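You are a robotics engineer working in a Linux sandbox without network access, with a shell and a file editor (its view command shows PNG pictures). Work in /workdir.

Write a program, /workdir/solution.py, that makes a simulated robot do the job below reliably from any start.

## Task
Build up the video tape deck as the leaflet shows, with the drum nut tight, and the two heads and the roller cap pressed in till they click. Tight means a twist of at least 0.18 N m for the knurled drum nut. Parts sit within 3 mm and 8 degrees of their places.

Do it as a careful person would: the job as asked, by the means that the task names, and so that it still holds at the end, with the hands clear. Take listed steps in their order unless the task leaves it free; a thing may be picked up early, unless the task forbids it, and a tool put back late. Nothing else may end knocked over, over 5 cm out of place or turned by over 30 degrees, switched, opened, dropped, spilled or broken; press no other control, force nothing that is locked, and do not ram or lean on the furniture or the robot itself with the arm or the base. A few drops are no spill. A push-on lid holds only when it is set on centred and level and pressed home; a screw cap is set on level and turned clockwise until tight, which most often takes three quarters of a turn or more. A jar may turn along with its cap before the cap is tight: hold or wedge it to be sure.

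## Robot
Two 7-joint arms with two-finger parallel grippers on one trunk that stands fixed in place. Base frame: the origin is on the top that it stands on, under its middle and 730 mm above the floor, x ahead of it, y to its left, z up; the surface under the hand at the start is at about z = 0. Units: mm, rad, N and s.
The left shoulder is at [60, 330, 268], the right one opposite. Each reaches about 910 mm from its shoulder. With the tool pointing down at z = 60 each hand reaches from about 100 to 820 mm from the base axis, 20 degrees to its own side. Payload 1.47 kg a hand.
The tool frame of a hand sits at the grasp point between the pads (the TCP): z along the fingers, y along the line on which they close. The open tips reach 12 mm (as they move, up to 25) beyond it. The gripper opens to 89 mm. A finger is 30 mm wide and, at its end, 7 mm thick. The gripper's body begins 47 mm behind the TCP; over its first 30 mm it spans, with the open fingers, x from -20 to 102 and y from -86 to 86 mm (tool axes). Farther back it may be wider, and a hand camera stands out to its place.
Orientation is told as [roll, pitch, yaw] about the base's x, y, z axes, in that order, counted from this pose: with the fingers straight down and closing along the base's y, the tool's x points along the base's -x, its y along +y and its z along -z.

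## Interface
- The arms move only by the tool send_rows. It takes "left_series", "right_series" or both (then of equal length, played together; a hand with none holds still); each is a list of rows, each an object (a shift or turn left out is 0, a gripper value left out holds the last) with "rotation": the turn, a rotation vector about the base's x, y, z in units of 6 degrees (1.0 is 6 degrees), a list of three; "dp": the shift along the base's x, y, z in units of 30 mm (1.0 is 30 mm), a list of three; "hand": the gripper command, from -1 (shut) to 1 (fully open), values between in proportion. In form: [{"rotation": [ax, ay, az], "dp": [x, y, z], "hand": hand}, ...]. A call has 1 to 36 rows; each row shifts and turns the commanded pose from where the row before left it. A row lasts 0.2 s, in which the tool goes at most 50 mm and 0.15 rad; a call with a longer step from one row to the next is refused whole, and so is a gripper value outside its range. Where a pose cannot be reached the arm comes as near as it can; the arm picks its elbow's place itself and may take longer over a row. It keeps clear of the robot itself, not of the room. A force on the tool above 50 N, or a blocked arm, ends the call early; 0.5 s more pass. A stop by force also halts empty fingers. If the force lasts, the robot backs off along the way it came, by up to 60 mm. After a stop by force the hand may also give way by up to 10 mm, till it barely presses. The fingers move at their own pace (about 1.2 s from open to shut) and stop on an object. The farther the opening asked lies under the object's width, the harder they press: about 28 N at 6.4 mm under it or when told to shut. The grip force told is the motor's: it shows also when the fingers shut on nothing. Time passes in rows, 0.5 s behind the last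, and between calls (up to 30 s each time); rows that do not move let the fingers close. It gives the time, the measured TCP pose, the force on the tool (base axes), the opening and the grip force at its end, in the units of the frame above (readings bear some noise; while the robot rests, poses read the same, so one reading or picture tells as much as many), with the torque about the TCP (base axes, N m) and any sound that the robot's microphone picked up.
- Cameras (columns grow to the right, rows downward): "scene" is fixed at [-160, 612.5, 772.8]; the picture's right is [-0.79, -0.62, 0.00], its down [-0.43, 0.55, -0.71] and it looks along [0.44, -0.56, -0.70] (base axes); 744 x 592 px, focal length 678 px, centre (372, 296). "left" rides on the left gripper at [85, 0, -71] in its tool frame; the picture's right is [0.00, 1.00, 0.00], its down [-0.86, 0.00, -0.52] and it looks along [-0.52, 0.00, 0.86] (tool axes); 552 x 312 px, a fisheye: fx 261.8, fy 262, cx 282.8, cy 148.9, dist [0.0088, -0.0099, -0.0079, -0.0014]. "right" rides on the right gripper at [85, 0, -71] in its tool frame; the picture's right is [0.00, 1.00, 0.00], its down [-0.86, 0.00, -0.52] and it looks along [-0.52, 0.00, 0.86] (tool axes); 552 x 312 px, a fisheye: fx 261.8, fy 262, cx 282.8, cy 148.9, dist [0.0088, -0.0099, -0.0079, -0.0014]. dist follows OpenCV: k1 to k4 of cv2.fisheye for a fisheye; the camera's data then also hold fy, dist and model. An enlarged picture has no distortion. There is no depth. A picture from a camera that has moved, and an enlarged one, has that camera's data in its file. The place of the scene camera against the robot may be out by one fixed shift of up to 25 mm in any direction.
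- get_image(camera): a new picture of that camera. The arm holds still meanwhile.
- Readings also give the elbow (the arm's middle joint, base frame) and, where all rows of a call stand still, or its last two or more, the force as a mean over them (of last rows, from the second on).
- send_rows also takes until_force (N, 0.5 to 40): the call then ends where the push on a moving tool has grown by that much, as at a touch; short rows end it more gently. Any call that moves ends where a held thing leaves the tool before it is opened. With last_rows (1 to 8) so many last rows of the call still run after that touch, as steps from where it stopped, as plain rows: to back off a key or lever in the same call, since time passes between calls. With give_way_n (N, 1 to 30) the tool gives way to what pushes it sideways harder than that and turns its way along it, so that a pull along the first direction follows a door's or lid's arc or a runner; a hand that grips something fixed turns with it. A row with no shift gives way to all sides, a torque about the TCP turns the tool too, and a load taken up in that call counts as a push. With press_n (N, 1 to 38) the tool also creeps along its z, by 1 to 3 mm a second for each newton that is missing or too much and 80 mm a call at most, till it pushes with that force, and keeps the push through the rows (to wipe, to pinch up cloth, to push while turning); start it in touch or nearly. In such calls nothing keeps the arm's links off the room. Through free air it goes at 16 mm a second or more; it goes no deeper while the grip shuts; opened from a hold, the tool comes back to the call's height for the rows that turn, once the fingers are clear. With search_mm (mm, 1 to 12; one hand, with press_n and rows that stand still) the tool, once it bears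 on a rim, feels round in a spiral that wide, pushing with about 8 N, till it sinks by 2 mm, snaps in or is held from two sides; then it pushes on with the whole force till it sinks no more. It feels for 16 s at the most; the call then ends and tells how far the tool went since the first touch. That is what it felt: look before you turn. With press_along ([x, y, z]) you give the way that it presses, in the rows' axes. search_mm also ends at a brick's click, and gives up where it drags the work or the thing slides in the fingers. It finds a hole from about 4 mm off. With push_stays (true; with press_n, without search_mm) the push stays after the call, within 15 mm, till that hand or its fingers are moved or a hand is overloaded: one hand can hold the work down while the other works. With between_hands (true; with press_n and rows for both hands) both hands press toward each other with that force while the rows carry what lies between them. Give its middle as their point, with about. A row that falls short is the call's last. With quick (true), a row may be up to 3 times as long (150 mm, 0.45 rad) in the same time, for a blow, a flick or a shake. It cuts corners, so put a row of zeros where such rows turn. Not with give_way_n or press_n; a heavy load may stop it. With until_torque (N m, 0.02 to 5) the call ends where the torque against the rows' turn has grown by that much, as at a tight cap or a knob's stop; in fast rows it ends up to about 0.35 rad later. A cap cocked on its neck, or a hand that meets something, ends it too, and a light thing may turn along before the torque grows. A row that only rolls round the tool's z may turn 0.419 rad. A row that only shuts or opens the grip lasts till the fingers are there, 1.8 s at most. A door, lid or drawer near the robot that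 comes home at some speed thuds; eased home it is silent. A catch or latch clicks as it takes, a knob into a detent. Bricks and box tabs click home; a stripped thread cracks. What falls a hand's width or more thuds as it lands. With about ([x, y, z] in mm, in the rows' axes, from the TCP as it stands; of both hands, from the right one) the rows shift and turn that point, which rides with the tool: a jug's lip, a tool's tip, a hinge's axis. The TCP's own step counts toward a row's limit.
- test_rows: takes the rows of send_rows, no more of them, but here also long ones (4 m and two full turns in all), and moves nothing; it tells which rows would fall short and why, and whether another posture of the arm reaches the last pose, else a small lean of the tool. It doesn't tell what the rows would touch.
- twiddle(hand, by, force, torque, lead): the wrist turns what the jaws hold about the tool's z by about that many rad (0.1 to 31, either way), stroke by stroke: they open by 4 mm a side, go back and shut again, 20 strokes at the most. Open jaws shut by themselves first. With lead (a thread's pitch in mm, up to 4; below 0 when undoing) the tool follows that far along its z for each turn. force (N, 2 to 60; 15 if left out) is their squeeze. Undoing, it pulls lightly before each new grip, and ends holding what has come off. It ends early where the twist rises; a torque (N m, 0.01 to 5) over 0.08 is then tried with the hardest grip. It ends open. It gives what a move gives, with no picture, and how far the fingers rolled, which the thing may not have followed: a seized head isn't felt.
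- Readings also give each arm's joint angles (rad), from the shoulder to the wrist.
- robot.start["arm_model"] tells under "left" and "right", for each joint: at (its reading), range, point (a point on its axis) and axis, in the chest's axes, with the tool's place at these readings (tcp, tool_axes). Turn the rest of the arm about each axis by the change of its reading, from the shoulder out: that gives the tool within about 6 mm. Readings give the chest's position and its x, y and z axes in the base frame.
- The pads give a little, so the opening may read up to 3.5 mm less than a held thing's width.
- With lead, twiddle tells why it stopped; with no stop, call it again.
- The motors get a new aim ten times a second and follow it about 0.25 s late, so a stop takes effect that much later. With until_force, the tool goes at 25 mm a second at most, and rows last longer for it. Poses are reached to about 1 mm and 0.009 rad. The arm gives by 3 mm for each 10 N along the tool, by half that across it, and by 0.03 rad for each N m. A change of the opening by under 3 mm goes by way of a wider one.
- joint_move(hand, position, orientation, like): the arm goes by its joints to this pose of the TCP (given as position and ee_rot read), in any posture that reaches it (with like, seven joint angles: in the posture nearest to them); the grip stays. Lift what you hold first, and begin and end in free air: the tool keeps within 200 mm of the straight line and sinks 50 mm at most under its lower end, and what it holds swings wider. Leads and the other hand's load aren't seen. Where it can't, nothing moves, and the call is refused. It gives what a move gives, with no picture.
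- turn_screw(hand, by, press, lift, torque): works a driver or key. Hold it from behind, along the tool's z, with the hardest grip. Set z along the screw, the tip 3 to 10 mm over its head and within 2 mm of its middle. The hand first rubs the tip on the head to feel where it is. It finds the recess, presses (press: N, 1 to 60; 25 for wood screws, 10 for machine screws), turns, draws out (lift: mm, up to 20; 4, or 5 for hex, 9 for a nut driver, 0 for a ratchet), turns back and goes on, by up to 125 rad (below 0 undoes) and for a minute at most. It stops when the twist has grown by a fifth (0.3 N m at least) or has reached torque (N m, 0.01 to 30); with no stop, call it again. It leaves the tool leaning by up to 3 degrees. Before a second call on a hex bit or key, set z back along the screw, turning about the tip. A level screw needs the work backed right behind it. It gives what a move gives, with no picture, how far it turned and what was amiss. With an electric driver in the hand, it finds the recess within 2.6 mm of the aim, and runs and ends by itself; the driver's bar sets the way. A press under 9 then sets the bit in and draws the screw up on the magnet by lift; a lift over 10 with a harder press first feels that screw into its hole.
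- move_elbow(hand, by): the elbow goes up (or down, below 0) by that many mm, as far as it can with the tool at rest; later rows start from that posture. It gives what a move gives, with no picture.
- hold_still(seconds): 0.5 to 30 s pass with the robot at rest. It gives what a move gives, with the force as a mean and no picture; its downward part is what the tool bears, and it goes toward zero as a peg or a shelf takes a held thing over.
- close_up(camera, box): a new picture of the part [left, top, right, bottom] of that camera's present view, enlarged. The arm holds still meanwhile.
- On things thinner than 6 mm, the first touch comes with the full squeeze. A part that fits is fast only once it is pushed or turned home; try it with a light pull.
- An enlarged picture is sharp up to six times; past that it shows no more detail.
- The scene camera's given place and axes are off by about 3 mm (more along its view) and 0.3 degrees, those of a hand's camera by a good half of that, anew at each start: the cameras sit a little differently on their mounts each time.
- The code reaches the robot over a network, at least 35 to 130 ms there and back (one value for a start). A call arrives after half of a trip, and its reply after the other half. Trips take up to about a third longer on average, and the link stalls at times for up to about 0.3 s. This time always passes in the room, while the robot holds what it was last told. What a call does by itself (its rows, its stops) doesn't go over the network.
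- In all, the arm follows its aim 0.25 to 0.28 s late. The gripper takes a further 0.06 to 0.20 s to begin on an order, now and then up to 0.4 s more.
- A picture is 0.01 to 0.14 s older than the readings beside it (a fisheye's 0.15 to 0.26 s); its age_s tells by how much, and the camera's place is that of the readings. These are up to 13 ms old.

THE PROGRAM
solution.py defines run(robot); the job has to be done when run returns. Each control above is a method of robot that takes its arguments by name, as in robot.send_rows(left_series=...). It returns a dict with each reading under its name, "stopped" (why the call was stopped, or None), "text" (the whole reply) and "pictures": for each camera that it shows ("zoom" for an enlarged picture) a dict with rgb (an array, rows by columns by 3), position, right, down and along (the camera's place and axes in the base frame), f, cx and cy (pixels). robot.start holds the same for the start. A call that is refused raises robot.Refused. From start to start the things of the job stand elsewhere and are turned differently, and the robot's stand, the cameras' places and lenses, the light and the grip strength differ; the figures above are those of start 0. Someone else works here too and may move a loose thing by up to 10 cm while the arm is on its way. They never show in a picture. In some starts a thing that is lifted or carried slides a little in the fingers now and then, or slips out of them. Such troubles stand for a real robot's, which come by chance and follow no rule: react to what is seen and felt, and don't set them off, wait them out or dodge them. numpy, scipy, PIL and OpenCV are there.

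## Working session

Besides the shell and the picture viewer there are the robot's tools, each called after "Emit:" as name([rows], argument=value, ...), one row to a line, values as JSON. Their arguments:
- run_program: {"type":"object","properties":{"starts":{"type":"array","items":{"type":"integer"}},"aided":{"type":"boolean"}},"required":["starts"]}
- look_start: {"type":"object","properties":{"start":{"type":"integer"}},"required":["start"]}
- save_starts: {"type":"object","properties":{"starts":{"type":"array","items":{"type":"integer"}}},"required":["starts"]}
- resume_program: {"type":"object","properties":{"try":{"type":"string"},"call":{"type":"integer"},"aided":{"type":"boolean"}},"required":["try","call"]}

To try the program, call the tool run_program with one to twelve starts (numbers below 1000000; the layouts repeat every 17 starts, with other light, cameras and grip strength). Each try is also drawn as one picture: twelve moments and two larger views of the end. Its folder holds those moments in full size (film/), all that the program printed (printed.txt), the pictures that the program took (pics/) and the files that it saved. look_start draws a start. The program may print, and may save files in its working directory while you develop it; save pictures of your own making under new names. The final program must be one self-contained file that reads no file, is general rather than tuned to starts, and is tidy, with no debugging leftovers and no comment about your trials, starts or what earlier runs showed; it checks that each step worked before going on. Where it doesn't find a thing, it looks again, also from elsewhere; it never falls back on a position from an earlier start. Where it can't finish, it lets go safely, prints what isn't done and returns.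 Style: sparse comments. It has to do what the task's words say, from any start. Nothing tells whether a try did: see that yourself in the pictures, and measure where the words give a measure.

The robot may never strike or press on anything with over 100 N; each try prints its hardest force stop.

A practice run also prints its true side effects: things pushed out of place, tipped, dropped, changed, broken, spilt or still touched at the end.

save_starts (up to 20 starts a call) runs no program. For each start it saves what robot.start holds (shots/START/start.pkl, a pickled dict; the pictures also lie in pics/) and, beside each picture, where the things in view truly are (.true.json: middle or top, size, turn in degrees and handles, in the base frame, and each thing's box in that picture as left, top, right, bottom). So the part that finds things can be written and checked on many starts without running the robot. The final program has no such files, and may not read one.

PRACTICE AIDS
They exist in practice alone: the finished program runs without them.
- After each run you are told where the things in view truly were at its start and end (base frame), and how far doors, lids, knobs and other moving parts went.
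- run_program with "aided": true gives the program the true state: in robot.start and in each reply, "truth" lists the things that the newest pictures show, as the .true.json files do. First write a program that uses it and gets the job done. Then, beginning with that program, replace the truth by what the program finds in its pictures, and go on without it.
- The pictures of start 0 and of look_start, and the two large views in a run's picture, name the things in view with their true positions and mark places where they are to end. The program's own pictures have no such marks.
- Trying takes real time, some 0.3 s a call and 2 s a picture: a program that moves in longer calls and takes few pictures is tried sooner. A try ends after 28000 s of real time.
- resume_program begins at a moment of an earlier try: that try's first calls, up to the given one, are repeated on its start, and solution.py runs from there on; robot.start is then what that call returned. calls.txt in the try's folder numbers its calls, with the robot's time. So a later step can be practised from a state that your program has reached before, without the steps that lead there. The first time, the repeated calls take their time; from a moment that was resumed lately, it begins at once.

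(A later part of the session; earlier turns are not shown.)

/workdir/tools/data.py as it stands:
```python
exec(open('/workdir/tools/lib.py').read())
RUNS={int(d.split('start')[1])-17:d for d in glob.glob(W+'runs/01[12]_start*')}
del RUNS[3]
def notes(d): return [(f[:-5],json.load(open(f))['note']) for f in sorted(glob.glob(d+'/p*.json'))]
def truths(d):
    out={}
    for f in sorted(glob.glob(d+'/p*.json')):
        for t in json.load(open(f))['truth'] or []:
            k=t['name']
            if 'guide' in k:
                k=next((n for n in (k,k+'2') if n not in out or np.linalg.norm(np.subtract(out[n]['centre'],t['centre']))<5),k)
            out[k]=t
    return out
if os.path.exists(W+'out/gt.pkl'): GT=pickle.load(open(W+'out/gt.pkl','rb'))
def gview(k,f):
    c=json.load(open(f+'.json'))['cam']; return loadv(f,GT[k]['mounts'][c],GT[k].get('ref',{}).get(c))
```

```bash
cd /workdir && grep -n -B12 -A8 leant runs/031_start210/log.txt | cut -c1-260; cat dev/z_flip.py dev/z_log.py; cat tools/fake.py tools/t_plan.py
```

```text
120-  #115 p024 left
121-   pin 1 1 [201.81 313.59   7.  ] lean 90 share 0.75 edges 0.70
122-  #116 259s joint_move hand=left position=[369.73, 313.59, 128.9] -> [369.6, 313.5, 128.6] F[0.1, -0.2, -0.2] M[0.01, 0.01, 0.01] w32.1 g0 
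123-  #118 p025 left
124-   pin 2 1 [202.07 313.23   7.01] lean 90 share 0.77 edges 0.76
125-   plan left flip None 4s
126-  #119 268s joint_move hand=left position=[300.0, 350.0, 520.0] -> [299.5, 349.8, 520.5] F[-0.2, -0.6, 0.4] M[0.01, -0.01, -0.05] w32.1 g0 
127-   plan right flip None 4s
128-   plan left flip ('12.4', 'pitch -90', array([-25.,   0.,  18.]), np.float64(18.0)) 4s
129-   plan right flip None 4s
130->> take erase head
131-  #120 280s send_rows left_series=2 -> [299.9, 349.9, 520.1] F[-0.1, 0.6, 0.8] M[0.02, 0.02, 0.03] w32.1 g0 
132:  #121 286s joint_move hand=left position=[489.06, 324.91, 569.15] -> [479.1, 361.4, 645.7] F[-0.3, 0.0, 0.5] M[0.0, 0.01, 0.01] w32.1 g0 the left upper arm leant on something, up to 59 N | stops so far: 1 | stopped (left hand): the arm was blocked (upper 
133-flip erase head stopped (left hand): the arm was blocked (upper arm on something outside)
134->> back_off
135-  #122 stops so far: 1
136->> inspect erase head
137-  #123 292s joint_move hand=left position=[413.28, 159.51, 455.04] -> [413.3, 159.2, 455.6] F[0.1, 0.0, 0.1] M[0.01, -0.03, 0.01] w32.1 g0 stops so far: 1
138-  #124 294s joint_move hand=left position=[305.96, 211.12, 151.37] -> [305.8, 211.2, 151.7] F[0.1, -0.2, 0.0] M[-0.01, -0.02, 0.01] w32.1 g0 stops so far: 1
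139-  #125 295s joint_move hand=left position=[217.32, 226.75, 151.37] -> [217.3, 227.4, 152.1] F[0.2, 0.2, 0.3] M[0.01, 0.02, 0.02] w32.1 g0 stops so far: 1
140-  #126 stops so far: 1

_errands, _goals = errands, goals_for
FLIPPING = {'on': False}
def errands(part):
    return [('flip', 0)] if FLIPPING['on'] else _errands(part)
def goals_for(cell, part, errand):
    if errand != 'flip': return _goals(cell, part, errand)
    poses, costs = free_places(cell, part, part.middle(), [rot_y(s * (108 if part.keel else 120) * DEG) for s in (-1, 1)])
    poses[:, 2, 3] += 5
    return poses, costs
FALLBACKS['flip'] = ['flip']
def flip_one(self, part):
    try:
        FLIPPING['on'] = True; self.play = 1.
        self.pick(part)
        goals, costs = goals_for(self, part, 'flip')
        k, opening, _ = self.carry(part, goals, costs)
        self.hand.glide(goals[k] @ inverse(self.hand.held), 5, .04, until_force=4)
        self.let_go(opening + 6)
        self.hand.creep(before(self.hand.aim, self.hand.hold)); self.hand.rise()
        print('FLIPPED', part.name)
        part.lose(part.middle())
    except (Trouble, self.robot.Refused) as t:
        log('flip', part.name, t); self.back_off()
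        if self.holding(): self.set_down(part, 'back')
    FLIPPING['on'] = False
_fit = Job.fit_part
def fit_part(self, part):
    if not part.two_ended and part.moves == 0: flip_one(self, part)
    _fit(self, part)
Job.fit_part = fit_part

import json, sys, time as _time, traceback
np.set_printoptions(precision=2, suppress=True, linewidth=220)
_LOG, _JM = open('log.txt', 'w'), open('jm.txt', 'w')
def log(*a):
    print(*a, file=_LOG, flush=True)
class Logged:
    def __init__(s, robot):
        s.r, s.start, s.Refused, s.n, s.k, s.last, s.truth = robot, robot.start, robot.Refused, 0, 0, robot.start, {}
        s.take(robot.start)
    def take(s, r):
        for name in {t['name'] for t in r.get('truth') or []}:
            new = [t for t in r['truth'] if t['name'] == name]
            old = [t for t in s.truth.get(name, []) if 'guide' in name and len(new) < 2 and np.linalg.norm(np.subtract(t['centre'], new[0]['centre'])) > 5]
            s.truth[name] = (new + old[:1])
    def jm(s, name, k, r):
        if name == 'joint_move':
            h = k['hand']; o = 'left' if h == 'right' else 'right'
            print(json.dumps(dict(n=s.n, hand=h, q=s.last[h + '_joint angles'], other=s.last[o + '_joint angles'], like=k['like'], w=s.last[h + '_width'], g=s.last[h + '_finger_force'], got=r and r[h + '_joint angles'], dt=r and r['time'] - s.last['time'])), file=_JM, flush=True)
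    def __getattr__(s, name):
        def call(**k):
            s.n += 1
            brief = {a: (len(v) if 'series' in a else np.round(v, 2).tolist() if isinstance(v, (list, float)) else v) for a, v in k.items() if a not in ('like', 'orientation', 'box')}
            try: r = getattr(s.r, name)(**k)
            except s.Refused as e:
                s.n -= 1; log('   REFUSED', name, brief, e); s.jm(name, k, None); raise
            s.jm(name, k, r)
            s.take(r)
            if name in ('close_up', 'get_image'):
                p = dict(list(r['pictures'].values())[0]); f = 'p%03d' % s.k; s.k += 1
                cv2.imwrite(f + '.png', p.pop('rgb')[:, :, ::-1], [cv2.IMWRITE_PNG_COMPRESSION, 1])
                T = {h: pose(s.last[h + '_position'], Rotation.from_euler('xyz', s.last[h + '_ee_rot']).as_matrix() @ DOWN) for h in ('left', 'right')}
                p.update(q={h: s.last[h + '_joint angles'] for h in T}, cam=k['camera'], left=T['left'], right_=T['right'], lw=s.last['left_width'], rw=s.last['right_width'], truth=r.get('truth'), call=s.n, note=getattr(s, 'note', None) if 'note' in s.__dict__ else None)
                json.dump({a: (v.tolist() if isinstance(v, np.ndarray) else v) for a, v in p.items()}, open(f + '.json', 'w'))
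                log('  #%d %s %s' % (s.n, f, k['camera']))
            else:
                s.last = r; h = k.get('hand') or ('left' if 'left_series' in k else 'right' if 'right_series' in k else None)
                extra = [l for l in r['text'].split('\n') if not l.startswith(('left_', 'right_', 'time:', 'chest', 'head pan', 'hardest')) and 'joints allow' not in l and l.strip()]
                if h: log('  #%d %.0fs %s %s -> %s F%s M%s w%.1f g%.0f %s' % (s.n, r['time'], name, ' '.join('%s=%s' % x for x in brief.items()), r[h + '_position'], r[h + '_force'], r[h + '_ft_torque'], r[h + '_width'], r[h + '_finger_force'], ' | '.join(extra)))
                elif extra: log('  #%d' % s.n, ' | '.join(extra))
            return r
        return call
TRUE_NAMES = {'sound head': 'silver sound head', 'erase head': 'red erase head', 'lower drum': 'dull lower drum', 'head drum': 'green-topped head drum', 'drum nut': 'knurled drum nut', 'pinch roller': 'rubber pinch roller', 'roller cap': 'yellow roller cap', 'guide roller': 'white guide roller', 'small gear': 'small blue gear', 'large gear': 'large white gear', 'clutch wheel': 'orange clutch wheel', 'black reel': 'black reel table', 'grey reel': 'grey reel table'}

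def rel(A, B, short=False):
    D = inverse(A) @ B
    if short:
        return np.r_[(B[:3, 3] - A[:3, 3])[[0, 2]], turn_vector(B[:3, :3] @ A[:3, :3].T)[1] / DEG].round(1).tolist()
    return np.r_[D[:3, 3], turn_vector(D[:3, :3]) / DEG].round(2).tolist()
_run, _print = run, print
def print(*a, **k):
    _print(*a, **k)
    if 'file' not in k: log('PRINT', *a)
def _trace(cls, name):
    f = getattr(cls, name)
    def g(self, *a, **k):
        log('>>', name, *[x.name for x in a if isinstance(x, Part)])
        self.robot.note = name + ' ' + ''.join(x.name for x in a if isinstance(x, Part))
        return f(self, *a, **k)
    setattr(cls, name, g)
for _n in 'survey search calibrate find_deck inspect take place set_down confirm back_off screw press_on check_deck finish'.split(): _trace(Job, _n)
_pin = pin_down
def pin_down(part, views, *a):
    r = _pin(part, views, *a); log('   pin', len(views), a[-1], part.middle(r[0]), 'lean %.0f share %.2f edges %.2f' % (lean(r[0]) / DEG, r[1], r[2])); return r
_plan = plan_grip
def plan_grip(cell, hand, part, errand):
    t0 = _time.process_time(); r = _plan(cell, hand, part, errand)
    log('   plan', hand.side, errand, r[1] and ('%.1f' % r[0], 'pitch %.0f' % (r[1].hold.pitch / DEG), r[1].hold.T[:3, 3], r[1].hold.width), '%.0fs' % (_time.process_time() - t0)); return r
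def run(robot):
    t0 = _time.time(); robot = Logged(robot)
    try: _run(robot)
    except Exception: print(traceback.format_exc()[-500:])
    import resource; print('%d calls %d pics %.0f s real, %.0f s sim, %.0f cpu, %d MB' % (robot.n, robot.k, _time.time() - t0, robot.last['time'], _time.process_time(), resource.getrusage(0).ru_maxrss >> 10))
exec(open('/workdir/tools/data.py').read())
def log(*a): pass
for _f in sorted(glob.glob(W+'src/[i-z]_*.py')): exec(compile(open(_f).read(),_f,'exec'))
class FakeRobot:
    class Refused(Exception): pass
    def __init__(s,k):
        s.start=pickle.load(open(W+'shots/%d/start.pkl'%k,'rb')); s.r=dict(s.start); s.r['stopped']=None; s.moves=0
    def joint_move(s,hand,position,orientation,like):
        s.r=dict(s.r); s.r[hand+'_position']=position; s.r[hand+'_ee_rot']=orientation; s.r[hand+'_joint angles']=like; s.moves+=1; return s.r
def _send_rows(s,left_series=None,right_series=None,**k):
    side='left' if left_series else 'right'; rows=left_series or right_series; arm=Arm(side,s.start); s.r=dict(s.r)
    q=np.array(s.r[side+'_joint angles']); T=arm.tool(q)
    for r in rows: T=nudge(T,np.r_[np.array(r.get('dp',[0,0,0]))*30,np.array(r.get('rotation',[0,0,0]))*6*DEG])
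    q2=arm.follow(q,T[None])[0][0,-1]; s.trail=getattr(s,'trail',[])+[(side,q,q2)]; T=arm.tool(q2)
    s.r[side+'_joint angles']=q2; s.r[side+'_position']=T[:3,3]; s.r[side+'_ee_rot']=Rotation.from_matrix(T[:3,:3]@DOWN).as_euler('xyz'); return s.r
FakeRobot.send_rows=_send_rows
_jm=FakeRobot.joint_move
def _joint_move(s,hand,position,orientation,like):
    s.trail=getattr(s,'trail',[])+[(hand,np.array(s.r[hand+'_joint angles']),np.array(like))]; return _jm(s,hand,position,orientation,like)
FakeRobot.joint_move=_joint_move
exec(open('/workdir/tools/fake.py').read())
for k in map(int,sys.argv[1:]):
    c=Job(FakeRobot(k)); c.draw_in(); t0=time.time()
    c.room.__dict__.update(pickle.load(open(W+'out/surv%d.pkl'%k,'rb'))[0]); line=[]
    for p,g in zip(c.parts,GT[k]['parts']): p.T=g['T']
    c.find=lambda p: c.use(c.hands_for(p.middle())[0]) and []
    def take(p,views,reach,options):
        hand,hold=c.hand,reach.hold; errand=c.errands[0]
        c.s+='%s%s%.0f%s'%('' if errand=='seat' else errand,'*'*int(np.sign(hand.arm.shoulder[1])!=np.sign(p.T[1,3])),with_toll(options,hand.toll())[0][0],'p%.0f'%(hold.pitch/DEG) if abs(hold.pitch)>.01 else '')
        i=hand.travel(options); p.T=reach.poses[i]; hand.part,hand.hold,hand.held=p,hold,inverse(hold.T); c.robot.r[hand.side+'_width']=hold.width
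        c.s+='T'*(c.play<1); c.play=1.; goals,costs=goals_for(c,p,errand); q=hand.q; m=c.robot.moves
        i,_,sw=c.carry(p,goals,costs,NUT_STROKES if p.screws and errand=='seat' else (0.,)); p.T=goals[i]
        if sw==1: c.s+='short'
        if abs(hand.q-q)[4]>2: c.s+='FLIP'
        if c.robot.moves-m>2: c.s+='m%d'%(c.robot.moves-m)
        p.moves+=1; p.fitted=errand=='seat'
    c.take=take
    for p in c.parts:
        c.s=''
        for rep in range(4):
            c.play=1.
            try: c.pick(p)
            except Trouble as e: c.s+='(%s: %s)'%(p.name,e); break
            finally: c.hand.part=None
            if p.fitted: break
            c.s+='>'
        p.fitted=True; line.append(c.s)
    print(k,' '.join(line),c.robot.moves,'%.0fs'%(time.time()-t0),flush=True)
```

```bash
cd /workdir && grep '"n": 121' runs/031_start210/jm.txt; grep -n '"n": 12[0-4]' runs/031_start210/jm.txt | cut -c1-400; cat src/f_room.py; cat tools/t_jm.py; ls runs/031_start210/film
```

```text
{"n": 121, "hand": "left", "q": [-1.703, -0.901, 0.503, 1.588, 0.536, 2.311, 2.154], "other": [-0.431, -0.562, 0.171, 1.656, 0.103, 2.039, 2.114], "like": [-0.5501864040066498, -0.6578823607406115, 0.11535985801875515, 2.1465648706778033, 1.191967972416622, 1.1038690748578406, 0.450339474904094], "w": 32.1, "g": 0.0, "got": [1.515, -0.963, -0.485, 1.709, 1.946, -0.97, -0.834], "dt": 5.800000000000011}
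46:{"n": 121, "hand": "left", "q": [-1.703, -0.901, 0.503, 1.588, 0.536, 2.311, 2.154], "other": [-0.431, -0.562, 0.171, 1.656, 0.103, 2.039, 2.114], "like": [-0.5501864040066498, -0.6578823607406115, 0.11535985801875515, 2.1465648706778033, 1.191967972416622, 1.1038690748578406, 0.450339474904094], "w": 32.1, "g": 0.0, "got": [1.515, -0.963, -0.485, 1.709, 1.946, -0.97, -0.834], "dt": 5.800000000
47:{"n": 123, "hand": "left", "q": [1.513, -0.963, -0.485, 1.71, 1.946, -0.969, -0.834], "other": [-0.431, -0.562, 0.171, 1.656, 0.103, 2.039, 2.114], "like": [0.8925277457134521, -0.2476437542127546, 0.07539009558604043, 1.8891038836675111, 2.2679964800383408, -1.1686223620092253, -0.49378103076618995], "w": 32.1, "g": 0.0, "got": [0.888, -0.246, 0.079, 1.885, 2.271, -1.169, -0.499], "dt": 4.6000
48:{"n": 124, "hand": "left", "q": [0.888, -0.246, 0.079, 1.885, 2.271, -1.169, -0.499], "other": [-0.431, -0.562, 0.171, 1.656, 0.103, 2.039, 2.114], "like": [0.2720554914269043, 0.46771249157449074, 0.6357801911720808, 2.0682077673350223, 2.589992960076682, -1.3682447240184508, -0.15356206153237997], "w": 32.1, "g": 0.1, "got": [0.271, 0.466, 0.639, 2.072, 2.588, -1.368, -0.148], "dt": 1.6999999
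# ---------------------------------------------------------------- the room

CELL = 3.
PLAN_X, PLAN_Y = np.meshgrid(np.arange(-120, 800, CELL), np.arange(-620, 620, CELL))
BOARD_TOP, SHELF_TOP = 9., 400.
BOARD = Shape(blocks=[((-110, -150, BOARD_TOP - .8), (110, 150, BOARD_TOP), 'wood')], gap=5)


def mat_colour(views):
    """The mat's colour to this camera; it is the bluest large thing on the table."""
    rgb = np.vstack([cv2.blur(view.rgb, (3, 3))[::4, ::4].reshape(-1, 3) for view in views]).astype(float)
    warmth = np.log((rgb[:, 0] + 8) / (rgb[:, 2] + 8))
    return np.median(rgb[warmth < np.percentile(warmth, 10) + .1], 0)


def plan(views, paint, z):
    """A map of the table at height z: the mean of what paint gives for the views that show each place."""
    points = np.dstack([PLAN_X, PLAN_Y, 0 * PLAN_X + z])
    total, count = 0 * PLAN_X, 0 * PLAN_X
    for view in views:
        pixels = view.project(points)
        total += sample(paint(view) * view.clear(), pixels)
        count += sample(view.clear(), pixels)
    return total / np.maximum(count, 1)


def best_rectangle(values, half, yaws, rim=10):
    """The pose of the rectangle that holds high values and has low ones round it, and their mean inside."""
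    reach = int(np.hypot(*half) / CELL + 2 * rim / CELL)
    x, y = np.mgrid[-reach:reach + 1, -reach:reach + 1][::-1] * CELL
    found = []
    for yaw in yaws:
        out = np.maximum(abs(x * np.cos(yaw) + y * np.sin(yaw)) - half[0], abs(y * np.cos(yaw) - x * np.sin(yaw)) - half[1])
        inside = np.clip(.5 - out / CELL, 0, 1)
        score = cv2.filter2D(values.astype(np.float32), -1, 2 * inside - (out < rim), borderType=cv2.BORDER_CONSTANT)
        at = np.unravel_index(score.argmax(), score.shape)
        found.append((score[at] / inside.sum(), pose((PLAN_X[at], PLAN_Y[at], 0), rot_z(yaw))))
    return max(found, key=lambda f: f[0])


def level(T):
    return pose([*T[:2, 3], 0], rot_z(heading(T)))


def fit_flat(shape, T, views, reaches=(5, 4, 3, 2, 1.5, 1, .7, .5, .4), slack=20):
    return level(fit(shape, T, views, [slack, slack, .01, 1e-4, 1e-4, slack / 150], reaches))


def support(shape, T, views):
    """The share of the shape's edges that these views bear out."""
    shares, counts = np.array([edge_support(shape, T, view) for view in views]).T
    return shares @ counts / max(counts.sum(), 1)


class Room:
    """The walls, the leaflet, the boards and the deck; until they are seen, the room is taken to be narrow."""

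    def __init__(self):
        self.left, self.right, self.back = 450., -490., -100.
        self.leaflet, self.leaflet_half = pose((500, -30, 0)), 300.
        self.boards, self.deck, self.assembly = [], None, deck_shape(True)

    def measure(self, views):
        mat = plan(views, lambda view: 2 * view.likeness('mat') - 1, 0)
        rows = PLAN_Y[(mat > .5).sum(1) > 50, 0]
        if not len(rows) or np.ptp(rows) < 800:
            raise Trouble('the mat is not seen')
        self.right, self.left, self.back = rows.min() - 28, rows.max() + 30, PLAN_X[0, (mat > .5).sum(0) > 30].min()
        paper = plan(views, lambda view: 1 - 2 * view.ground(), 0) * (PLAN_X > 430)
        score, T = best_rectangle(paper, (20, 212), np.arange(-10, 11) * DEG, 16)
        if score > .5:
            y = np.arange(-330, 331, CELL)
            cells = (apply(T, np.c_[0 * y, y, 0 * y])[:, :2] - [PLAN_X[0, 0], PLAN_Y[0, 0]]) / CELL
            bare = y[sample(cv2.blur(paper, (5, 3)), cells[None])[0] < 0]
            self.leaflet = T @ pose((-20, 0, 0))
            self.leaflet_half = max(217, -bare[bare < 0].max(initial=-330), bare[bare > 0].min(initial=330))

    def find_boards(self, views):
        wood = plan(views, lambda view: view.likeness('wood') - view.likeness('mat'), BOARD_TOP)
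        self.boards = []
        for side in (PLAN_Y > 0) & (PLAN_Y < self.left - 30), (PLAN_Y < 0) & (PLAN_Y > self.right + 28):
            score, T = best_rectangle(wood * side, (110, 150), np.arange(0, 180, 2) * DEG)
            if score > .5:
                self.boards.append(fit_flat(BOARD, T, views))

    def find_deck(self, views):
        plate = plan(views, lambda view: .7 * view.likeness('plate') + .3 - 1.3 * view.ground(), PLATE)
        _, T = best_rectangle(plate * (PLAN_X < self.leaflet[0, 3] + 10), (133, 98), np.arange(0, 180, 2) * DEG)
        starts = [T, T @ pose(R=rot_z(np.pi))] + ([] if self.deck is None else [self.deck])
        poses = [fit_flat(self.assembly, T, views) for T in starts]
        shares = [support(self.assembly, T, views) for T in poses]
        if max(shares) < .22:
            raise Trouble('the deck is not seen')
        self.deck = poses[np.argmax(shares)]

    def levels(self, point, reach):
        """The heights of what a thing within reach of this point may rest on."""
        found, covered = [], False
        for T, half, top in [(board, (110, 150), BOARD_TOP) for board in self.boards] + [(self.deck, (131, 96), PLATE)]:
            out = (abs(apply(inverse(T), point)[:2]) - half).max()
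            found += [top] * bool(out < reach)
            covered |= out < -reach
        return sorted(set(found + [0.] * (not covered)))

    def solids(self, floor=0., round_bases=84.):
        """The room and the robot's trunk; the robot keeps its hands well off the bases of its arms."""
        solids, big = Solids(), 2000
        solids.add_box((-big, -big, -100), (big, big, floor))
        solids.add_box((-big, -big, 0), (big, self.right, big))
        solids.add_box((-big, self.left, 0), (big, big, SHELF_TOP))
        solids.add_box((self.leaflet[0, 3] + 205, -big, 0), (big, big, big))
        solids.add_box((-big, -big, 0), (-205, big, big))
        solids.add_box((-70, -35, 0), (92, 35, 115))
        solids.add_box((-300, -40, 0), (25, 40, 1200))
        solids.add_cylinder(0, 0, 55, 60)
        for y in (-330, 330):
            solids.add_cylinder(60, y, 64, 25)
            solids.add_cylinder(60, y, round_bases, 90)
            solids.add_cylinder(60, y, round_bases - 12, 165)
        for front, top in ((-2, 70), (20, 135), (44, 200), (66, 268)):
            solids.add_box((front, -self.leaflet_half, 0), (195, self.leaflet_half, top), self.leaflet)
        return solids
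exec(open('/workdir/tools/lib.py').read())
rows=[]
for f in sorted(glob.glob(W+'runs/*/jm.txt')):
    for l in open(f):
        try: d=json.loads(l)
        except: continue
        d['run']=f.split('/')[-2]; rows.append(d)
print(len(rows), 'refused', sum(d['got'] is None for d in rows))
ok=[d for d in rows if d['got']]
dev=np.array([abs(np.array(d['got'])-d['like']).max() for d in ok])
print(np.percentile(dev,[50,90,99,99.5,99.9]))
for d,e in zip(ok,dev):
    if e>float(sys.argv[1]):
        A=ARMS[d['hand']]; q,l,g=(np.array(d[k]) for k in ('q','like','got'))
        T=A.tool(l); G=A.tool(g)
        print(d['run'],d['n'],d['hand'][0],'%.2f'%e,'q',q,'like',l,'got',g,'tcp',T[:3,3].round(),'tilt %.0f'%(np.arccos(-T[2,2])/DEG),'miss %.0f'%np.linalg.norm(T[:3,3]-G[:3,3]),'g',d['g'],'dt %.1f'%d['dt'])
00_0s.png
01_48s.png
02_85s.png
03_217s.png
04_359s.png
05_555s.png
06_761s.png
07_1049s.png
08_1300s.png
09_1603s.png
10_1881s.png
11_2244s.png
```

```bash
cd /workdir && python3 tools/t_jm.py 0.25 2>&1 | cut -c1-330
```

```text
13802 refused 536
[0.02 0.08 0.19 0.32 2.29]
015_start34 765 r 0.40 q [-1.7  -1.25  1.16  1.51 -2.66 -0.81 -1.03] like [-1.63 -1.07  1.5   1.38 -1.36  0.29  0.2 ] got [-1.68 -0.76  1.9   1.38 -1.75  0.58  0.21] tcp [709.  39. 537.] tilt 111 miss 1 g 0.1 dt 3.0
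015_start35 57 r 0.29 q [-1.34  0.33  2.02  2.15 -1.47  0.03 -0.74] like [-0.62  1.12  2.26  1.76 -0.94  1.35 -1.72] got [-0.83  0.9   2.18  1.79 -0.65  1.16 -1.89] tcp [398.  48. 495.] tilt 41 miss 1 g 0.0 dt 2.1
015_start35 75 l 0.30 q [ 0.7   0.49  0.74  2.18 -1.51  2.59 -2.27] like [ 1.29 -0.04 -0.77  1.72 -1.79  0.72  0.38] got [ 0.98 -0.03 -0.48  1.72 -1.77  0.7   0.38] tcp [664. 118. 588.] tilt 92 miss 1 g 0.1 dt 3.7
015_start35 169 l 1.67 q [ 0.28  0.59 -1.38  1.7   0.83  0.07  0.12] like [ 0.68  1.86 -2.56  1.38  0.29  1.09  0.7 ] got [ 1.05  0.85 -1.25  1.3  -1.38  1.63  1.41] tcp [613. 350. 625.] tilt 125 miss 1 g 0.1 dt 4.1
015_start35 170 l 0.33 q [ 1.05  0.85 -1.25  1.3  -1.38  1.63  1.41] like [ 1.27  1.09 -1.53  1.35 -0.45  2.17  1.51] got [ 1.2   0.83 -1.2   1.33 -0.64  2.3   1.73] tcp [433. 298. 448.] tilt 86 miss 1 g 0.1 dt 1.6
015_start35 321 l 0.28 q [ 0.27 -0.23 -0.27  1.88 -0.93  0.35  2.44] like [ 1.13  0.02 -0.7   2.01 -1.62 -0.55  2.46] got [ 0.85  0.02 -0.42  2.01 -1.62 -0.55  2.46] tcp [476. -76. 394.] tilt 66 miss 1 g 0.1 dt 2.6
015_start35 346 l 2.30 q [ 1.53  0.86 -2.64  1.6   0.51  2.27  2.21] like [ 1.11  0.74 -2.35  1.94 -0.27 -0.4   1.43] got [-0.52 -0.4  -0.05  1.75 -2.19  0.45  2.58] tcp [457. 628. 787.] tilt 116 miss 1 g 0.0 dt 4.7
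015_start35 372 l 2.29 q [ 1.52  0.86 -2.63  1.59  0.5   2.28  2.22] like [ 1.11  0.74 -2.35  1.94 -0.27 -0.4   1.43] got [-0.51 -0.4  -0.05  1.75 -2.19  0.45  2.58] tcp [457. 629. 787.] tilt 116 miss 1 g 0.0 dt 5.8
015_start37 80 l 0.48 q [-0.36 -0.1   0.76  2.29  1.17 -0.41  0.82] like [-0.3  -0.88  0.6   2.19  1.46 -0.65  0.76] got [ 0.18 -0.68  0.43  2.15  1.33 -0.99  0.62] tcp [359. 299. 741.] tilt 116 miss 1 g 0.0 dt 1.4
015_start37 110 r 0.70 q [-0.62 -0.96  0.38  2.61  0.49  1.1  -0.48] like [-0.37 -1.43  0.28  1.86  0.15  1.78 -0.55] got [ 0.33 -1.04  0.49  1.96 -0.28  1.77  0.06] tcp [ 134. -214.  596.] tilt 52 miss 78 g 0.1 dt 24.3
015_start37 113 r 0.59 q [-1.71 -0.67  0.97  1.23  0.57  2.44  0.51] like [-2.11 -1.15  0.12  1.41  0.12  2.31  0.13] got [-1.52 -1.03  0.35  1.41 -0.13  2.31  0.67] tcp [ 137. -327.  615.] tilt 32 miss 1 g 0.0 dt 1.7
015_start37 115 r 1.18 q [-1.41 -0.21  1.33  0.53  0.01  1.78 -0.08] like [-2.16 -1.49  0.2   1.38 -0.08  1.97 -0.6 ] got [-1.18 -0.56  1.39  1.2  -1.2   2.72  0.39] tcp [ 189. -244.  675.] tilt 74 miss 0 g 0.1 dt 2.2
015_start39 80 l 0.31 q [-0.3   0.16  0.99  1.67  1.29 -1.04  1.23] like [ 0.56 -0.03  0.33  1.4   0.59 -0.5   0.25] got [ 0.26 -0.04  0.61  1.41  0.55 -0.49  0.31] tcp [456. -11. 891.] tilt 124 miss 0 g 28.7 dt 2.4
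015_start40 181 l 2.69 q [ 1.52  0.6  -1.57  1.96 -1.42 -0.75 -1.33] like [ 1.52  0.61 -1.17  2.08 -0.21 -0.88 -1.  ] got [-0.59  0.39  1.33  1.93 -2.9   0.5   0.85] tcp [603. -70. 395.] tilt 90 miss 2 g 0.1 dt 4.8
015_start40 801 r 0.45 q [ 0.78  0.11 -0.29  1.68 -1.44  0.53  2.63] like [ 0.47 -0.01  0.38  1.64 -0.5   1.52  2.08] got [ 0.92 -0.01 -0.07  1.64 -0.51  1.52  2.09] tcp [459. -54. 403.] tilt 29 miss 1 g 0.0 dt 2.1
015_start41 124 r 1.70 q [ 0.61 -0.56  1.86  2.03 -0.87 -0.35  1.2 ] like [ 0.61 -0.96  1.73  1.37 -1.36  0.4   1.48] got [ 2.31  0.72  1.02  1.46 -2.52  1.33  1.12] tcp [-656.  -72.  481.] tilt 104 miss 1 g 0.1 dt 2.7
015_start41 163 l 0.26 q [-0.47 -0.92  0.88  2.52 -1.09  0.42  1.25] like [-0.35 -1.19  0.64  2.58 -0.54  1.15  1.32] got [-0.09 -1.04  0.53  2.56 -0.76  1.31  1.5 ] tcp [338. 359. 441.] tilt 69 miss 1 g 0.2 dt 1.8
015_start41 206 l 2.41 q [ 1.23  0.23  2.63  1.64 -0.53  1.73 -2.72] like [ 0.01  1.25  2.85  1.55  0.78  2.29 -2.85] got [-0.33 -0.6   0.45  1.52 -0.89  2.44 -0.9 ] tcp [155. 405. 642.] tilt 51 miss 1 g 0.0 dt 5.0
015_start41 373 l 2.24 q [ 0.26  1.19  2.6   2.45 -0.33  1.1  -2.37] like [ 0.35  1.86  2.85  2.23 -0.63  0.72 -1.94] got [-0.73  0.61  2.12  1.73 -1.69 -1.52 -0.2 ] tcp [ 54. 117. 734.] tilt 113 miss 2 g 0.2 dt 3.9
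015_start41 408 r 0.68 q [-1.72 -0.93  0.44  1.77  0.07  2.15  2.48] like [-2.35 -1.2  -0.15  1.93 -0.45  1.65  2.21] got [-3.04 -1.1  -0.17  1.96  0.04  1.53  1.72] tcp [-138. -297.  599.] tilt 44 miss 1 g 0.0 dt 2.3
015_start41 450 r 1.10 q [-1.02 -0.84 -0.99  1.32 -0.3   2.48 -1.33] like [-0.56 -1.45 -0.44  1.41 -0.41  2.45  0.46] got [-1.43 -0.67 -1.07  1.46  0.08  2.26 -0.64] tcp [-197. -399.  498.] tilt 38 miss 1 g 0.0 dt 1.5
015_start41 452 r 0.47 q [-1.36 -0.65 -0.96  1.47  0.18  2.55 -0.6 ] like [-1.   -1.22 -0.55  1.71  0.23  2.24  0.26] got [-1.46 -0.93 -0.65  1.67  0.36  2.38 -0.21] tcp [ -27. -378.  552.] tilt 44 miss 1 g 0.0 dt 1.2
015_start41 509 r 0.44 q [-0.88 -0.63  0.36  1.65  0.24  2.08  1.1 ] like [-1.73 -0.99  0.61  1.61 -0.28  1.76  0.72] got [-1.29 -0.73  0.66  1.57 -0.61  1.93  1.02] tcp [ 219. -474.  649.] tilt 58 miss 1 g 0.1 dt 2.4
015_start41 517 r 0.34 q [-2.77 -1.18 -0.21  2.44 -0.61  1.67 -1.13] like [-2.15 -1.44 -0.22  1.74 -0.53  2.21 -1.34] got [-2.49 -1.35 -0.37  1.77 -0.38  2.06 -1.62] tcp [ -44. -159.  531.] tilt 32 miss 1 g 0.1 dt 1.5
015_start41 552 l 0.26 q [-0.42 -0.92  0.91  2.5  -1.07  0.44  1.31] like [-0.33 -1.19  0.65  2.57 -0.54  1.16  1.35] got [-0.08 -1.03  0.55  2.55 -0.75  1.31  1.53] tcp [338. 348. 442.] tilt 70 miss 1 g 0.0 dt 1.8
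015_start41 749 l 2.40 q [ 0.67  0.63  2.57  1.84  0.12  1.48 -2.29] like [ 0.67  1.57  2.85  2.13  0.3   1.65 -2.75] got [ 0.4  -0.83  0.53  1.86 -0.87  2.92 -0.51] tcp [  7. 353. 581.] tilt 63 miss 1 g 0.0 dt 4.8
015_start41 839 r 0.44 q [-0.88 -0.63  0.36  1.65  0.24  2.08  1.1 ] like [-1.73 -0.99  0.61  1.6  -0.29  1.76  0.73] got [-1.29 -0.73  0.66  1.57 -0.62  1.93  1.02] tcp [ 221. -475.  649.] tilt 58 miss 1 g 0.0 dt 2.3
015_start41 848 r 0.40 q [-2.36 -0.96 -0.39  2.23  0.05  1.63 -0.7 ] like [-2.27 -1.31  0.25  1.75  0.21  1.56 -0.62] got [-2.15 -0.99 -0.14  2.08 -0.08  1.63 -0.52] tcp [ 149. -472.  682.] tilt 63 miss 317 g 0.1 dt 1.3
015_start41 849 r 0.76 q [-2.15 -0.99 -0.14  2.08 -0.08  1.63 -0.52] like [-2.52 -1.37  0.17  1.46 -0.11  2.01 -0.47] got [-1.76 -1.02  0.68  1.38 -0.67  2.31  0.18] tcp [ 142. -316.  666.] tilt 61 miss 1 g 0.0 dt 3.0
015_start41 922 l 2.40 q [ 0.67  0.63  2.56  1.84  0.12  1.48 -2.29] like [ 0.67  1.57  2.85  2.13  0.3   1.65 -2.75] got [ 0.41 -0.82  0.53  1.86 -0.86  2.93 -0.5 ] tcp [  7. 353. 581.] tilt 63 miss 0 g 0.0 dt 3.8
015_start41 953 r 0.69 q [-1.71 -0.93  0.44  1.77  0.07  2.14  2.48] like [-2.35 -1.2  -0.15  1.94 -0.44  1.65  2.21] got [-3.04 -1.09 -0.17  1.96  0.05  1.53  1.72] tcp [-139. -297.  599.] tilt 44 miss 1 g 0.0 dt 2.3
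015_start41 1033 r 0.78 q [-2.39 -0.93 -0.55  2.    0.1   1.59 -1.96] like [-2.17 -1.35  0.19  1.79  0.52  2.02 -1.82] got [-1.4  -1.13  0.39  1.84  0.07  1.8  -1.22] tcp [ 226. -417.  566.] tilt 37 miss 1 g 0.1 dt 2.7
015_start41 1109 l 2.41 q [ 1.23  0.23  2.64  1.64 -0.54  1.73 -2.71] like [ 0.01  1.25  2.85  1.55  0.78  2.29 -2.85] got [-0.33 -0.6   0.45  1.52 -0.89  2.44 -0.9 ] tcp [155. 405. 643.] tilt 51 miss 1 g 0.0 dt 4.5
015_start41 1283 l 2.39 q [ 0.68  0.63  2.56  1.83  0.12  1.49 -2.29] like [ 0.67  1.58  2.85  2.13  0.3   1.65 -2.75] got [ 0.4  -0.82  0.53  1.85 -0.87  2.92 -0.51] tcp [  8. 353. 582.] tilt 63 miss 1 g 0.1 dt 3.9
015_start41 1373 r 0.43 q [-0.89 -0.63  0.37  1.65  0.24  2.08  1.11] like [-1.74 -0.99  0.62  1.61 -0.28  1.76  0.73] got [-1.3  -0.73  0.67  1.56 -0.62  1.94  1.03] tcp [ 222. -475.  649.] tilt 58 miss 1 g 0.1 dt 2.2
015_start41 1381 r 0.34 q [-2.77 -1.18 -0.2   2.44 -0.61  1.67 -1.13] like [-2.15 -1.44 -0.21  1.74 -0.52  2.21 -1.33] got [-2.48 -1.35 -0.37  1.77 -0.38  2.06 -1.61] tcp [ -44. -161.  532.] tilt 33 miss 1 g 0.0 dt 1.7
015_start41 1459 l 2.41 q [ 1.23  0.23  2.64  1.64 -0.54  1.73 -2.71] like [ 0.01  1.25  2.85  1.55  0.78  2.29 -2.85] got [-0.33 -0.6   0.45  1.52 -0.89  2.44 -0.9 ] tcp [155. 405. 642.] tilt 51 miss 1 g 0.1 dt 5.1
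015_start41 1627 l 3.31 q [ 1.24  0.23  2.63  1.64 -0.54  1.73 -2.71] like [ 0.01  1.25  2.85  1.55  0.78  2.29 -2.85] got [ 0.65 -0.93  1.02  1.26  0.57  2.73  0.45] tcp [156. 405. 643.] tilt 51 miss 456 g 0.0 dt 5.1
015_start41 1655 r 0.71 q [-1.69 -0.92  0.42  1.77  0.07  2.15  2.49] like [-2.33 -1.19 -0.17  1.93 -0.45  1.66  2.21] got [-3.04 -1.09 -0.17  1.96  0.04  1.52  1.72] tcp [-144. -297.  596.] tilt 43 miss 1 g 0.0 dt 3.1
015_start41 1829 l 2.49 q [-0.19  0.69  1.92  1.51  0.24  2.11 -2.04] like [ 0.2   1.52  2.85  1.87  0.23  2.43 -2.13] got [-0.48 -0.97  0.49  1.91 -0.18  2.3   0.34] tcp [149. 301. 487.] tilt 32 miss 1 g 0.0 dt 3.5
015_start41 1839 l 4.79 q [ 0.49  0.51  2.39  2.64 -0.18  1.55 -2.81] like [-0.17  1.19  2.85  1.93 -0.49  1.95 -2.77] got [ 0.63 -0.9   0.14  1.9   0.6   2.07  2.02] tcp [ 37. 122. 520.] tilt 24 miss 1 g 0.0 dt 8.6
015_start41 1885 l 0.41 q [ 0.87  0.88 -2.7   1.54  0.45  1.84  0.37] like [ 1.21  1.42 -2.57  2.    0.73  2.01  1.2 ] got [ 1.63  1.16 -2.48  2.05  0.48  1.75  1.52] tcp [351. 397. 423.] tilt 20 miss 1 g 0.1 dt 2.0
015_start41 1986 r 1.05 q [-2.39 -0.94 -0.55  1.99  0.09  1.6  -1.94] like [-2.18 -1.36  0.19  1.79  0.51  2.03 -1.81] got [-1.13 -1.04  0.41  1.84 -0.11  1.82 -1.  ] tcp [ 224. -414.  566.] tilt 37 miss 1 g 0.1 dt 2.3
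015_start43 382 l 0.82 q [-2.06 -1.11  1.33  1.74 -2.07 -0.69  2.51] like [-1.72 -0.95  1.1   1.72 -1.57  0.04  2.42] got [-0.9  -0.14  1.04  1.8  -2.06  0.83  2.12] tcp [677. 322. 623.] tilt 108 miss 1 g 0.0 dt 2.4
016_start58 519 l 0.31 q [ 1.26 -0.12 -0.45  2.37 -1.65  0.28 -1.57] like [ 1.88  0.01 -1.4   2.34 -2.17 -1.07 -0.98] got [ 1.57  0.01 -1.09  2.34 -2.17 -1.07 -0.98] tcp [221.  11. 236.] tilt 46 miss 1 g 0.1 dt 2.3
016_start58 662 r 0.26 q [ 0.01 -0.29 -0.28  2.59  2.65 -0.82  1.64] like [-0.44  0.05  0.83  2.17  2.91 -1.34 -0.09] got [-0.19  0.04  0.58  2.17  2.92 -1.34 -0.1 ] tcp [ 287. -298.  226.] tilt 25 miss 1 g 27.8 dt 4.0
016_start66 236 l 1.40 q [ 0.52 -0.27 -0.55  2.59  2.6  -0.85  1.94] like [-0.34  0.25  0.85  2.17  2.65 -1.01  2.39] got [ 0.52 -0.27 -0.55  2.59  2.6  -0.85  1.94] tcp [370. 273. 143.] tilt 15 miss 192 g 1.0 dt 1.1
016_start66 254 l 0.60 q [-1.17 -0.44  0.46  1.82  0.51  1.6  -0.12] like [-1.72 -0.91  0.5   1.59  0.54  2.32 -0.22] got [-1.12 -0.7   0.44  1.64  0.33  2.12  0.18] tcp [300. 350. 520.] tilt 0 miss 1 g 0.1 dt 1.4
018_start66 548 l 0.89 q [ 0.16 -0.04 -0.02  2.09 -1.39  0.24  2.85] like [ 1.01  0.02 -0.93  2.17 -2.2  -0.78  2.59] got [ 0.13  0.01 -0.04  2.18 -2.21 -0.77  2.59] tcp [445. 112. 244.] tilt 41 miss 2 g 0.1 dt 2.3
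018_start66 590 r 0.38 q [ 1.11  0.13 -0.3   1.67 -1.65 -0.07  1.81] like [ 1.78  0.05 -0.82  2.02 -2.87 -1.03  2.48] got [ 1.41  0.04 -0.44  2.02 -2.9  -1.02  2.5 ] tcp [205.  -9. 224.] tilt 12 miss 1 g 0.0 dt 2.4
018_start68 798 r 1.07 q [-0.16  0.1   0.83  1.91 -0.44  0.13  1.52] like [ 0.36  0.36  0.81  2.02 -0.66 -0.57  1.19] got [ 1.25  0.3  -0.26  1.93 -0.85 -0.75  1.64] tcp [258. 310. 414.] tilt 83 miss 1 g 0.0 dt 2.4
018_start72 673 r 0.32 q [ 0.69 -0.34  0.47  2.49 -0.6   0.78  1.54] like [ 0.95  0.03 -0.35  2.24  0.22  1.2  -0.43] got [ 0.63  0.03 -0.02  2.24  0.21  1.2  -0.42] tcp [341. -86. 144.] tilt 21 miss 1 g 0.0 dt 4.0
018_start76 654 r 1.50 q [ 1.15  0.71 -1.27  2.03 -1.44 -1.28 -1.38] like [ 1.17  0.63 -1.01  2.13 -0.13 -1.33 -1.07] got [ 2.54 -0.87 -1.82  2.2  -0.23 -1.12 -2.41] tcp [623. -49. 418.] tilt 106 miss 1 g 0.0 dt 2.9
019_start94 547 l 0.28 q [-1.52 -0.73  1.72  1.79 -2.38 -1.3   2.41] like [-1.24 -0.6   1.48  1.74 -1.3   0.15  2.39] got [-1.25 -0.35  1.69  1.72 -1.58  0.38  2.46] tcp [635. -18. 513.] tilt 88 miss 1 g 0.1 dt 2.7
019_start96 697 r 0.41 q [-0.12 -0.24  1.05  2.21 -0.87  1.12  1.  ] like [ 0.97  0.04 -0.42  2.26 -1.79 -0.06  0.59] got [ 0.57  0.03 -0.01  2.26 -1.76 -0.04  0.55] tcp [474.  28. 217.] tilt 48 miss 1 g 0.0 dt 2.4
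019_start99 51 r 0.44 q [ 0.28  0.05  0.41  2.1  -1.28  0.31 -1.32] like [-0.08  0.01  0.93  1.87 -0.72  1.43 -2.38] got [ 0.36  0.01  0.49  1.87 -0.71  1.42 -2.38] tcp [477. -87. 330.] tilt 40 miss 1 g 0.0 dt 2.1
019_start99 209 l 0.84 q [-0.6   0.11  1.05  1.89 -0.02  1.43 -0.56] like [ 0.24  0.69  0.81  1.48 -0.34  1.68  0.34] got [-0.58  0.14  1.07  1.87 -0.04  1.44 -0.5 ] tcp [381. -26. 155.] tilt 30 miss 192 g 0.8 dt 1.1
019_start99 1193 r 0.34 q [-0.34  0.17  0.47  2.   -2.37 -1.46  0.92] like [-0.66 -0.01  0.68  2.15 -1.41 -0.06  1.65] got [-0.33 -0.01  0.34  2.15 -1.38 -0.06  1.62] tcp [ 651. -232.  324.] tilt 58 miss 1 g 0.0 dt 2.5
020_start106 95 l 0.83 q [-0.71 -0.26  0.55  2.09  1.5   0.86 -0.24] like [-1.91 -0.98  0.48  1.56  0.61  2.41 -0.37] got [-1.08 -0.68  0.43  1.64  0.31  2.12  0.21] tcp [300. 350. 520.] tilt 0 miss 1 g 0.1 dt 2.2
020_start99 51 r 0.46 q [ 0.29  0.05  0.4   2.1  -1.26  0.31 -1.33] like [-0.08  0.01  0.93  1.86 -0.72  1.43 -2.38] got [ 0.37  0.01  0.47  1.87 -0.71  1.42 -2.39] tcp [478. -87. 330.] tilt 40 miss 0 g 0.0 dt 2.1
020_start99 103 l 2.29 q [-1.21 -0.35  1.52  2.27  0.2   1.41 -0.38] like [ 1.79  0.03 -0.97  2.25 -0.62  1.73  2.57] got [-0.13 -0.65  0.44  2.6   0.3   1.19  0.28] tcp [350. 237. 221.] tilt 60 miss 26 g 27.4 dt 3.4
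020_start99 127 l 0.26 q [-1.27 -0.5   1.53  2.23  0.36  1.5  -0.4 ] like [ 1.78  0.05 -0.96  2.24 -0.61  1.73  2.56] got [ 1.52  0.03 -0.69  2.24 -0.62  1.73  2.57] tcp [350. 232. 221.] tilt 60 miss 1 g 27.9 dt 6.0
020_start99 349 r 0.29 q [-0.32  0.11  0.69  1.96 -2.15 -1.02  0.56] like [ 0.25 -0.01  0.02  2.05 -1.19  0.22  0.63] got [-0.04 -0.01  0.31  2.05 -1.18  0.22  0.61] tcp [ 657. -147.  366.] tilt 59 miss 1 g 0.1 dt 2.3
022_start103 815 r 0.28 q [ 0.31  0.18 -0.56  1.84  0.26  1.61  0.41] like [ 0.93 -0.02 -0.5   1.67 -0.21  1.46  0.09] got [ 0.65 -0.01 -0.23  1.67 -0.2   1.46  0.09] tcp [ 516. -178.  367.] tilt 12 miss 1 g 21.8 dt 1.4
022_start106 228 l 0.86 q [ 1.53  0.75 -1.45  2.16 -1.51 -1.03 -1.71] like [ 1.56  0.64 -1.19  2.27 -0.23 -1.12 -1.3 ] got [ 1.65  1.37 -1.72  2.22 -0.24 -1.28 -0.44] tcp [558. -48. 353.] tilt 90 miss 1 g 0.0 dt 2.2
022_start106 229 l 3.16 q [ 1.65  1.37 -1.72  2.22 -0.24 -1.28 -0.44] like [ 1.42  0.89 -0.96  2.22  1.01 -1.3  -0.47] got [-1.11 -0.7   1.63  2.39 -2.15  1.09  2.44] tcp [585. 151. 372.] tilt 116 miss 1 g 0.1 dt 5.0
023_start130 704 r 0.39 q [-0.12 -0.24  1.06  2.21 -0.87  1.12  0.99] like [ 0.97  0.04 -0.42  2.26 -1.79 -0.06  0.59] got [ 0.59  0.04 -0.03  2.26 -1.75 -0.05  0.54] tcp [472.  30. 216.] tilt 48 miss 1 g 0.1 dt 2.4
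023_start133 52 r 0.43 q [ 0.27  0.05  0.42  2.1  -1.26  0.31 -1.33] like [-0.08  0.02  0.93  1.87 -0.72  1.43 -2.38] got [ 0.35  0.01  0.5   1.87 -0.71  1.42 -2.38] tcp [477. -86. 329.] tilt 40 miss 1 g 0.0 dt 2.1
023_start133 684 r 2.96 q [ 1.25  0.84 -1.35  1.92 -1.5  -1.37 -1.29] like [ 1.28  0.76 -1.02  1.93 -0.34 -1.37 -0.92] got [-0.31  0.19  0.98  2.06  2.62  0.83  1.64] tcp [551. 109. 402.] tilt 102 miss 1 g 0.0 dt 5.4
023_start134 631 r 0.44 q [-0.45 -0.27  1.18  2.14  0.24  1.22  1.9 ] like [-0.59  0.14  1.62  2.19 -0.14  1.23  2.  ] got [-0.46 -0.27  1.18  2.14  0.24  1.23  1.9 ] tcp [269.  -6. 169.] tilt 15 miss 96 g 21.8 dt 0.8
023_start136 204 l 1.45 q [-0.05 -0.32 -0.06  1.98 -0.23  0.46  1.8 ] like [ 0.57 -0.1  -0.32  2.15 -0.52 -0.39  1.47] got [-0.89 -0.15  0.96  2.07 -0.9  -0.49  1.97] tcp [630. 111. 510.] tilt 82 miss 1 g 0.0 dt 1.9
023_start136 793 r 1.04 q [-0.03  0.09  0.71  1.92 -0.4   0.12  1.5 ] like [ 0.37  0.37  0.81  2.02 -0.66 -0.57  1.19] got [ 1.23  0.3  -0.23  1.93 -0.85 -0.74  1.63] tcp [255. 311. 414.] tilt 83 miss 0 g 0.2 dt 2.3
030_start135 277 r 2.05 q [-0.24  0.77  1.58  2.66 -1.21  2.18 -2.55] like [-0.58  0.43  1.26  1.95 -0.6   1.96 -0.17] got [-0.75  0.73  1.76  2.4  -0.92  1.96 -2.22] tcp [ 385. -255.  220.] tilt 50 miss 91 g 27.8 dt 1.8
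030_start135 309 r 2.04 q [-0.46  0.48  1.45  2.28 -0.93  2.13 -2.68] like [-0.5   0.56  1.16  2.02 -0.68  1.85 -0.06] got [-0.94  0.44  1.65  2.2  -0.65  1.78 -2.1 ] tcp [ 384. -255.  150.] tilt 50 miss 50 g 27.9 dt 1.9
030_start135 312 r 0.39 q [-0.52  0.43  1.39  1.83 -0.59  1.99 -2.13] like [-0.6   0.74  1.61  2.73 -0.81  2.12 -2.9 ] got [-0.79  0.63  1.69  2.34 -0.7   1.99 -2.61] tcp [ 216. -334.  147.] tilt 75 miss 109 g 28.1 dt 1.5
030_start210 86 l 1.75 q [-1.7  -0.9   0.51  1.59  0.53  2.31  2.15] like [-0.55 -0.66  0.12  2.15  1.19  1.1   0.45] got [ 1.2  -1.02 -0.49  1.9   1.85 -0.43 -1.07] tcp [490. 323. 568.] tilt 69 miss 155 g 0.1 dt 4.9
031_start134 742 r 0.32 q [ 1.65 -0.02 -0.87  2.19 -2.23 -0.53 -1.64] like [ 1.32  0.02 -0.52  2.18 -1.91 -0.3  -1.66] got [ 1.64  0.03 -0.84  2.17 -1.93 -0.31 -1.63] tcp [326. 143. 259.] tilt 50 miss 0 g 28.0 dt 1.3
031_start134 814 l 0.27 q [ 0.1  -0.04  0.04  2.09 -1.38  0.25  2.84] like [ 1.01  0.02 -0.93  2.17 -2.2  -0.78  2.59] got [ 0.74  0.02 -0.65  2.17 -2.21 -0.78  2.59] tcp [446. 113. 244.] tilt 41 miss 1 g 0.1 dt 2.2
031_start210 121 l 2.07 q [-1.7  -0.9   0.5   1.59  0.54  2.31  2.15] like [-0.55 -0.66  0.12  2.15  1.19  1.1   0.45] got [ 1.51 -0.96 -0.48  1.71  1.95 -0.97 -0.83] tcp [489. 325. 569.] tilt 69 miss 86 g 0.0 dt 5.8
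031_start229 877 r 0.77 q [ 1.98  0.47 -1.57  2.32 -0.51  1.08 -0.21] like [ 1.84  0.49 -1.36  2.29 -0.3   1.14 -0.98] got [ 1.98  0.47 -1.57  2.32 -0.51  1.08 -0.21] tcp [ 430. -270.  146.] tilt 48 miss 67 g 17.9 dt 0.8
031_start284 1008 r 0.26 q [-0.42 -0.17  0.77  2.31 -0.8   1.04  1.94] like [ 0.48  0.01  0.18  2.1  -1.83 -0.07  2.34] got [ 0.23  0.01  0.44  2.1  -1.83 -0.07  2.34] tcp [464. 101. 308.] tilt 58 miss 1 g 0.1 dt 2.0
031_start296 205 l 0.60 q [-0.98 -0.41  0.81  1.73  0.97  1.75 -1.79] like [-1.95 -1.    0.47  1.56  0.62  2.43 -1.97] got [-1.36 -0.77  0.48  1.62  0.41  2.18 -1.53] tcp [300. 350. 520.] tilt 0 miss 0 g 0.0 dt 1.6
```

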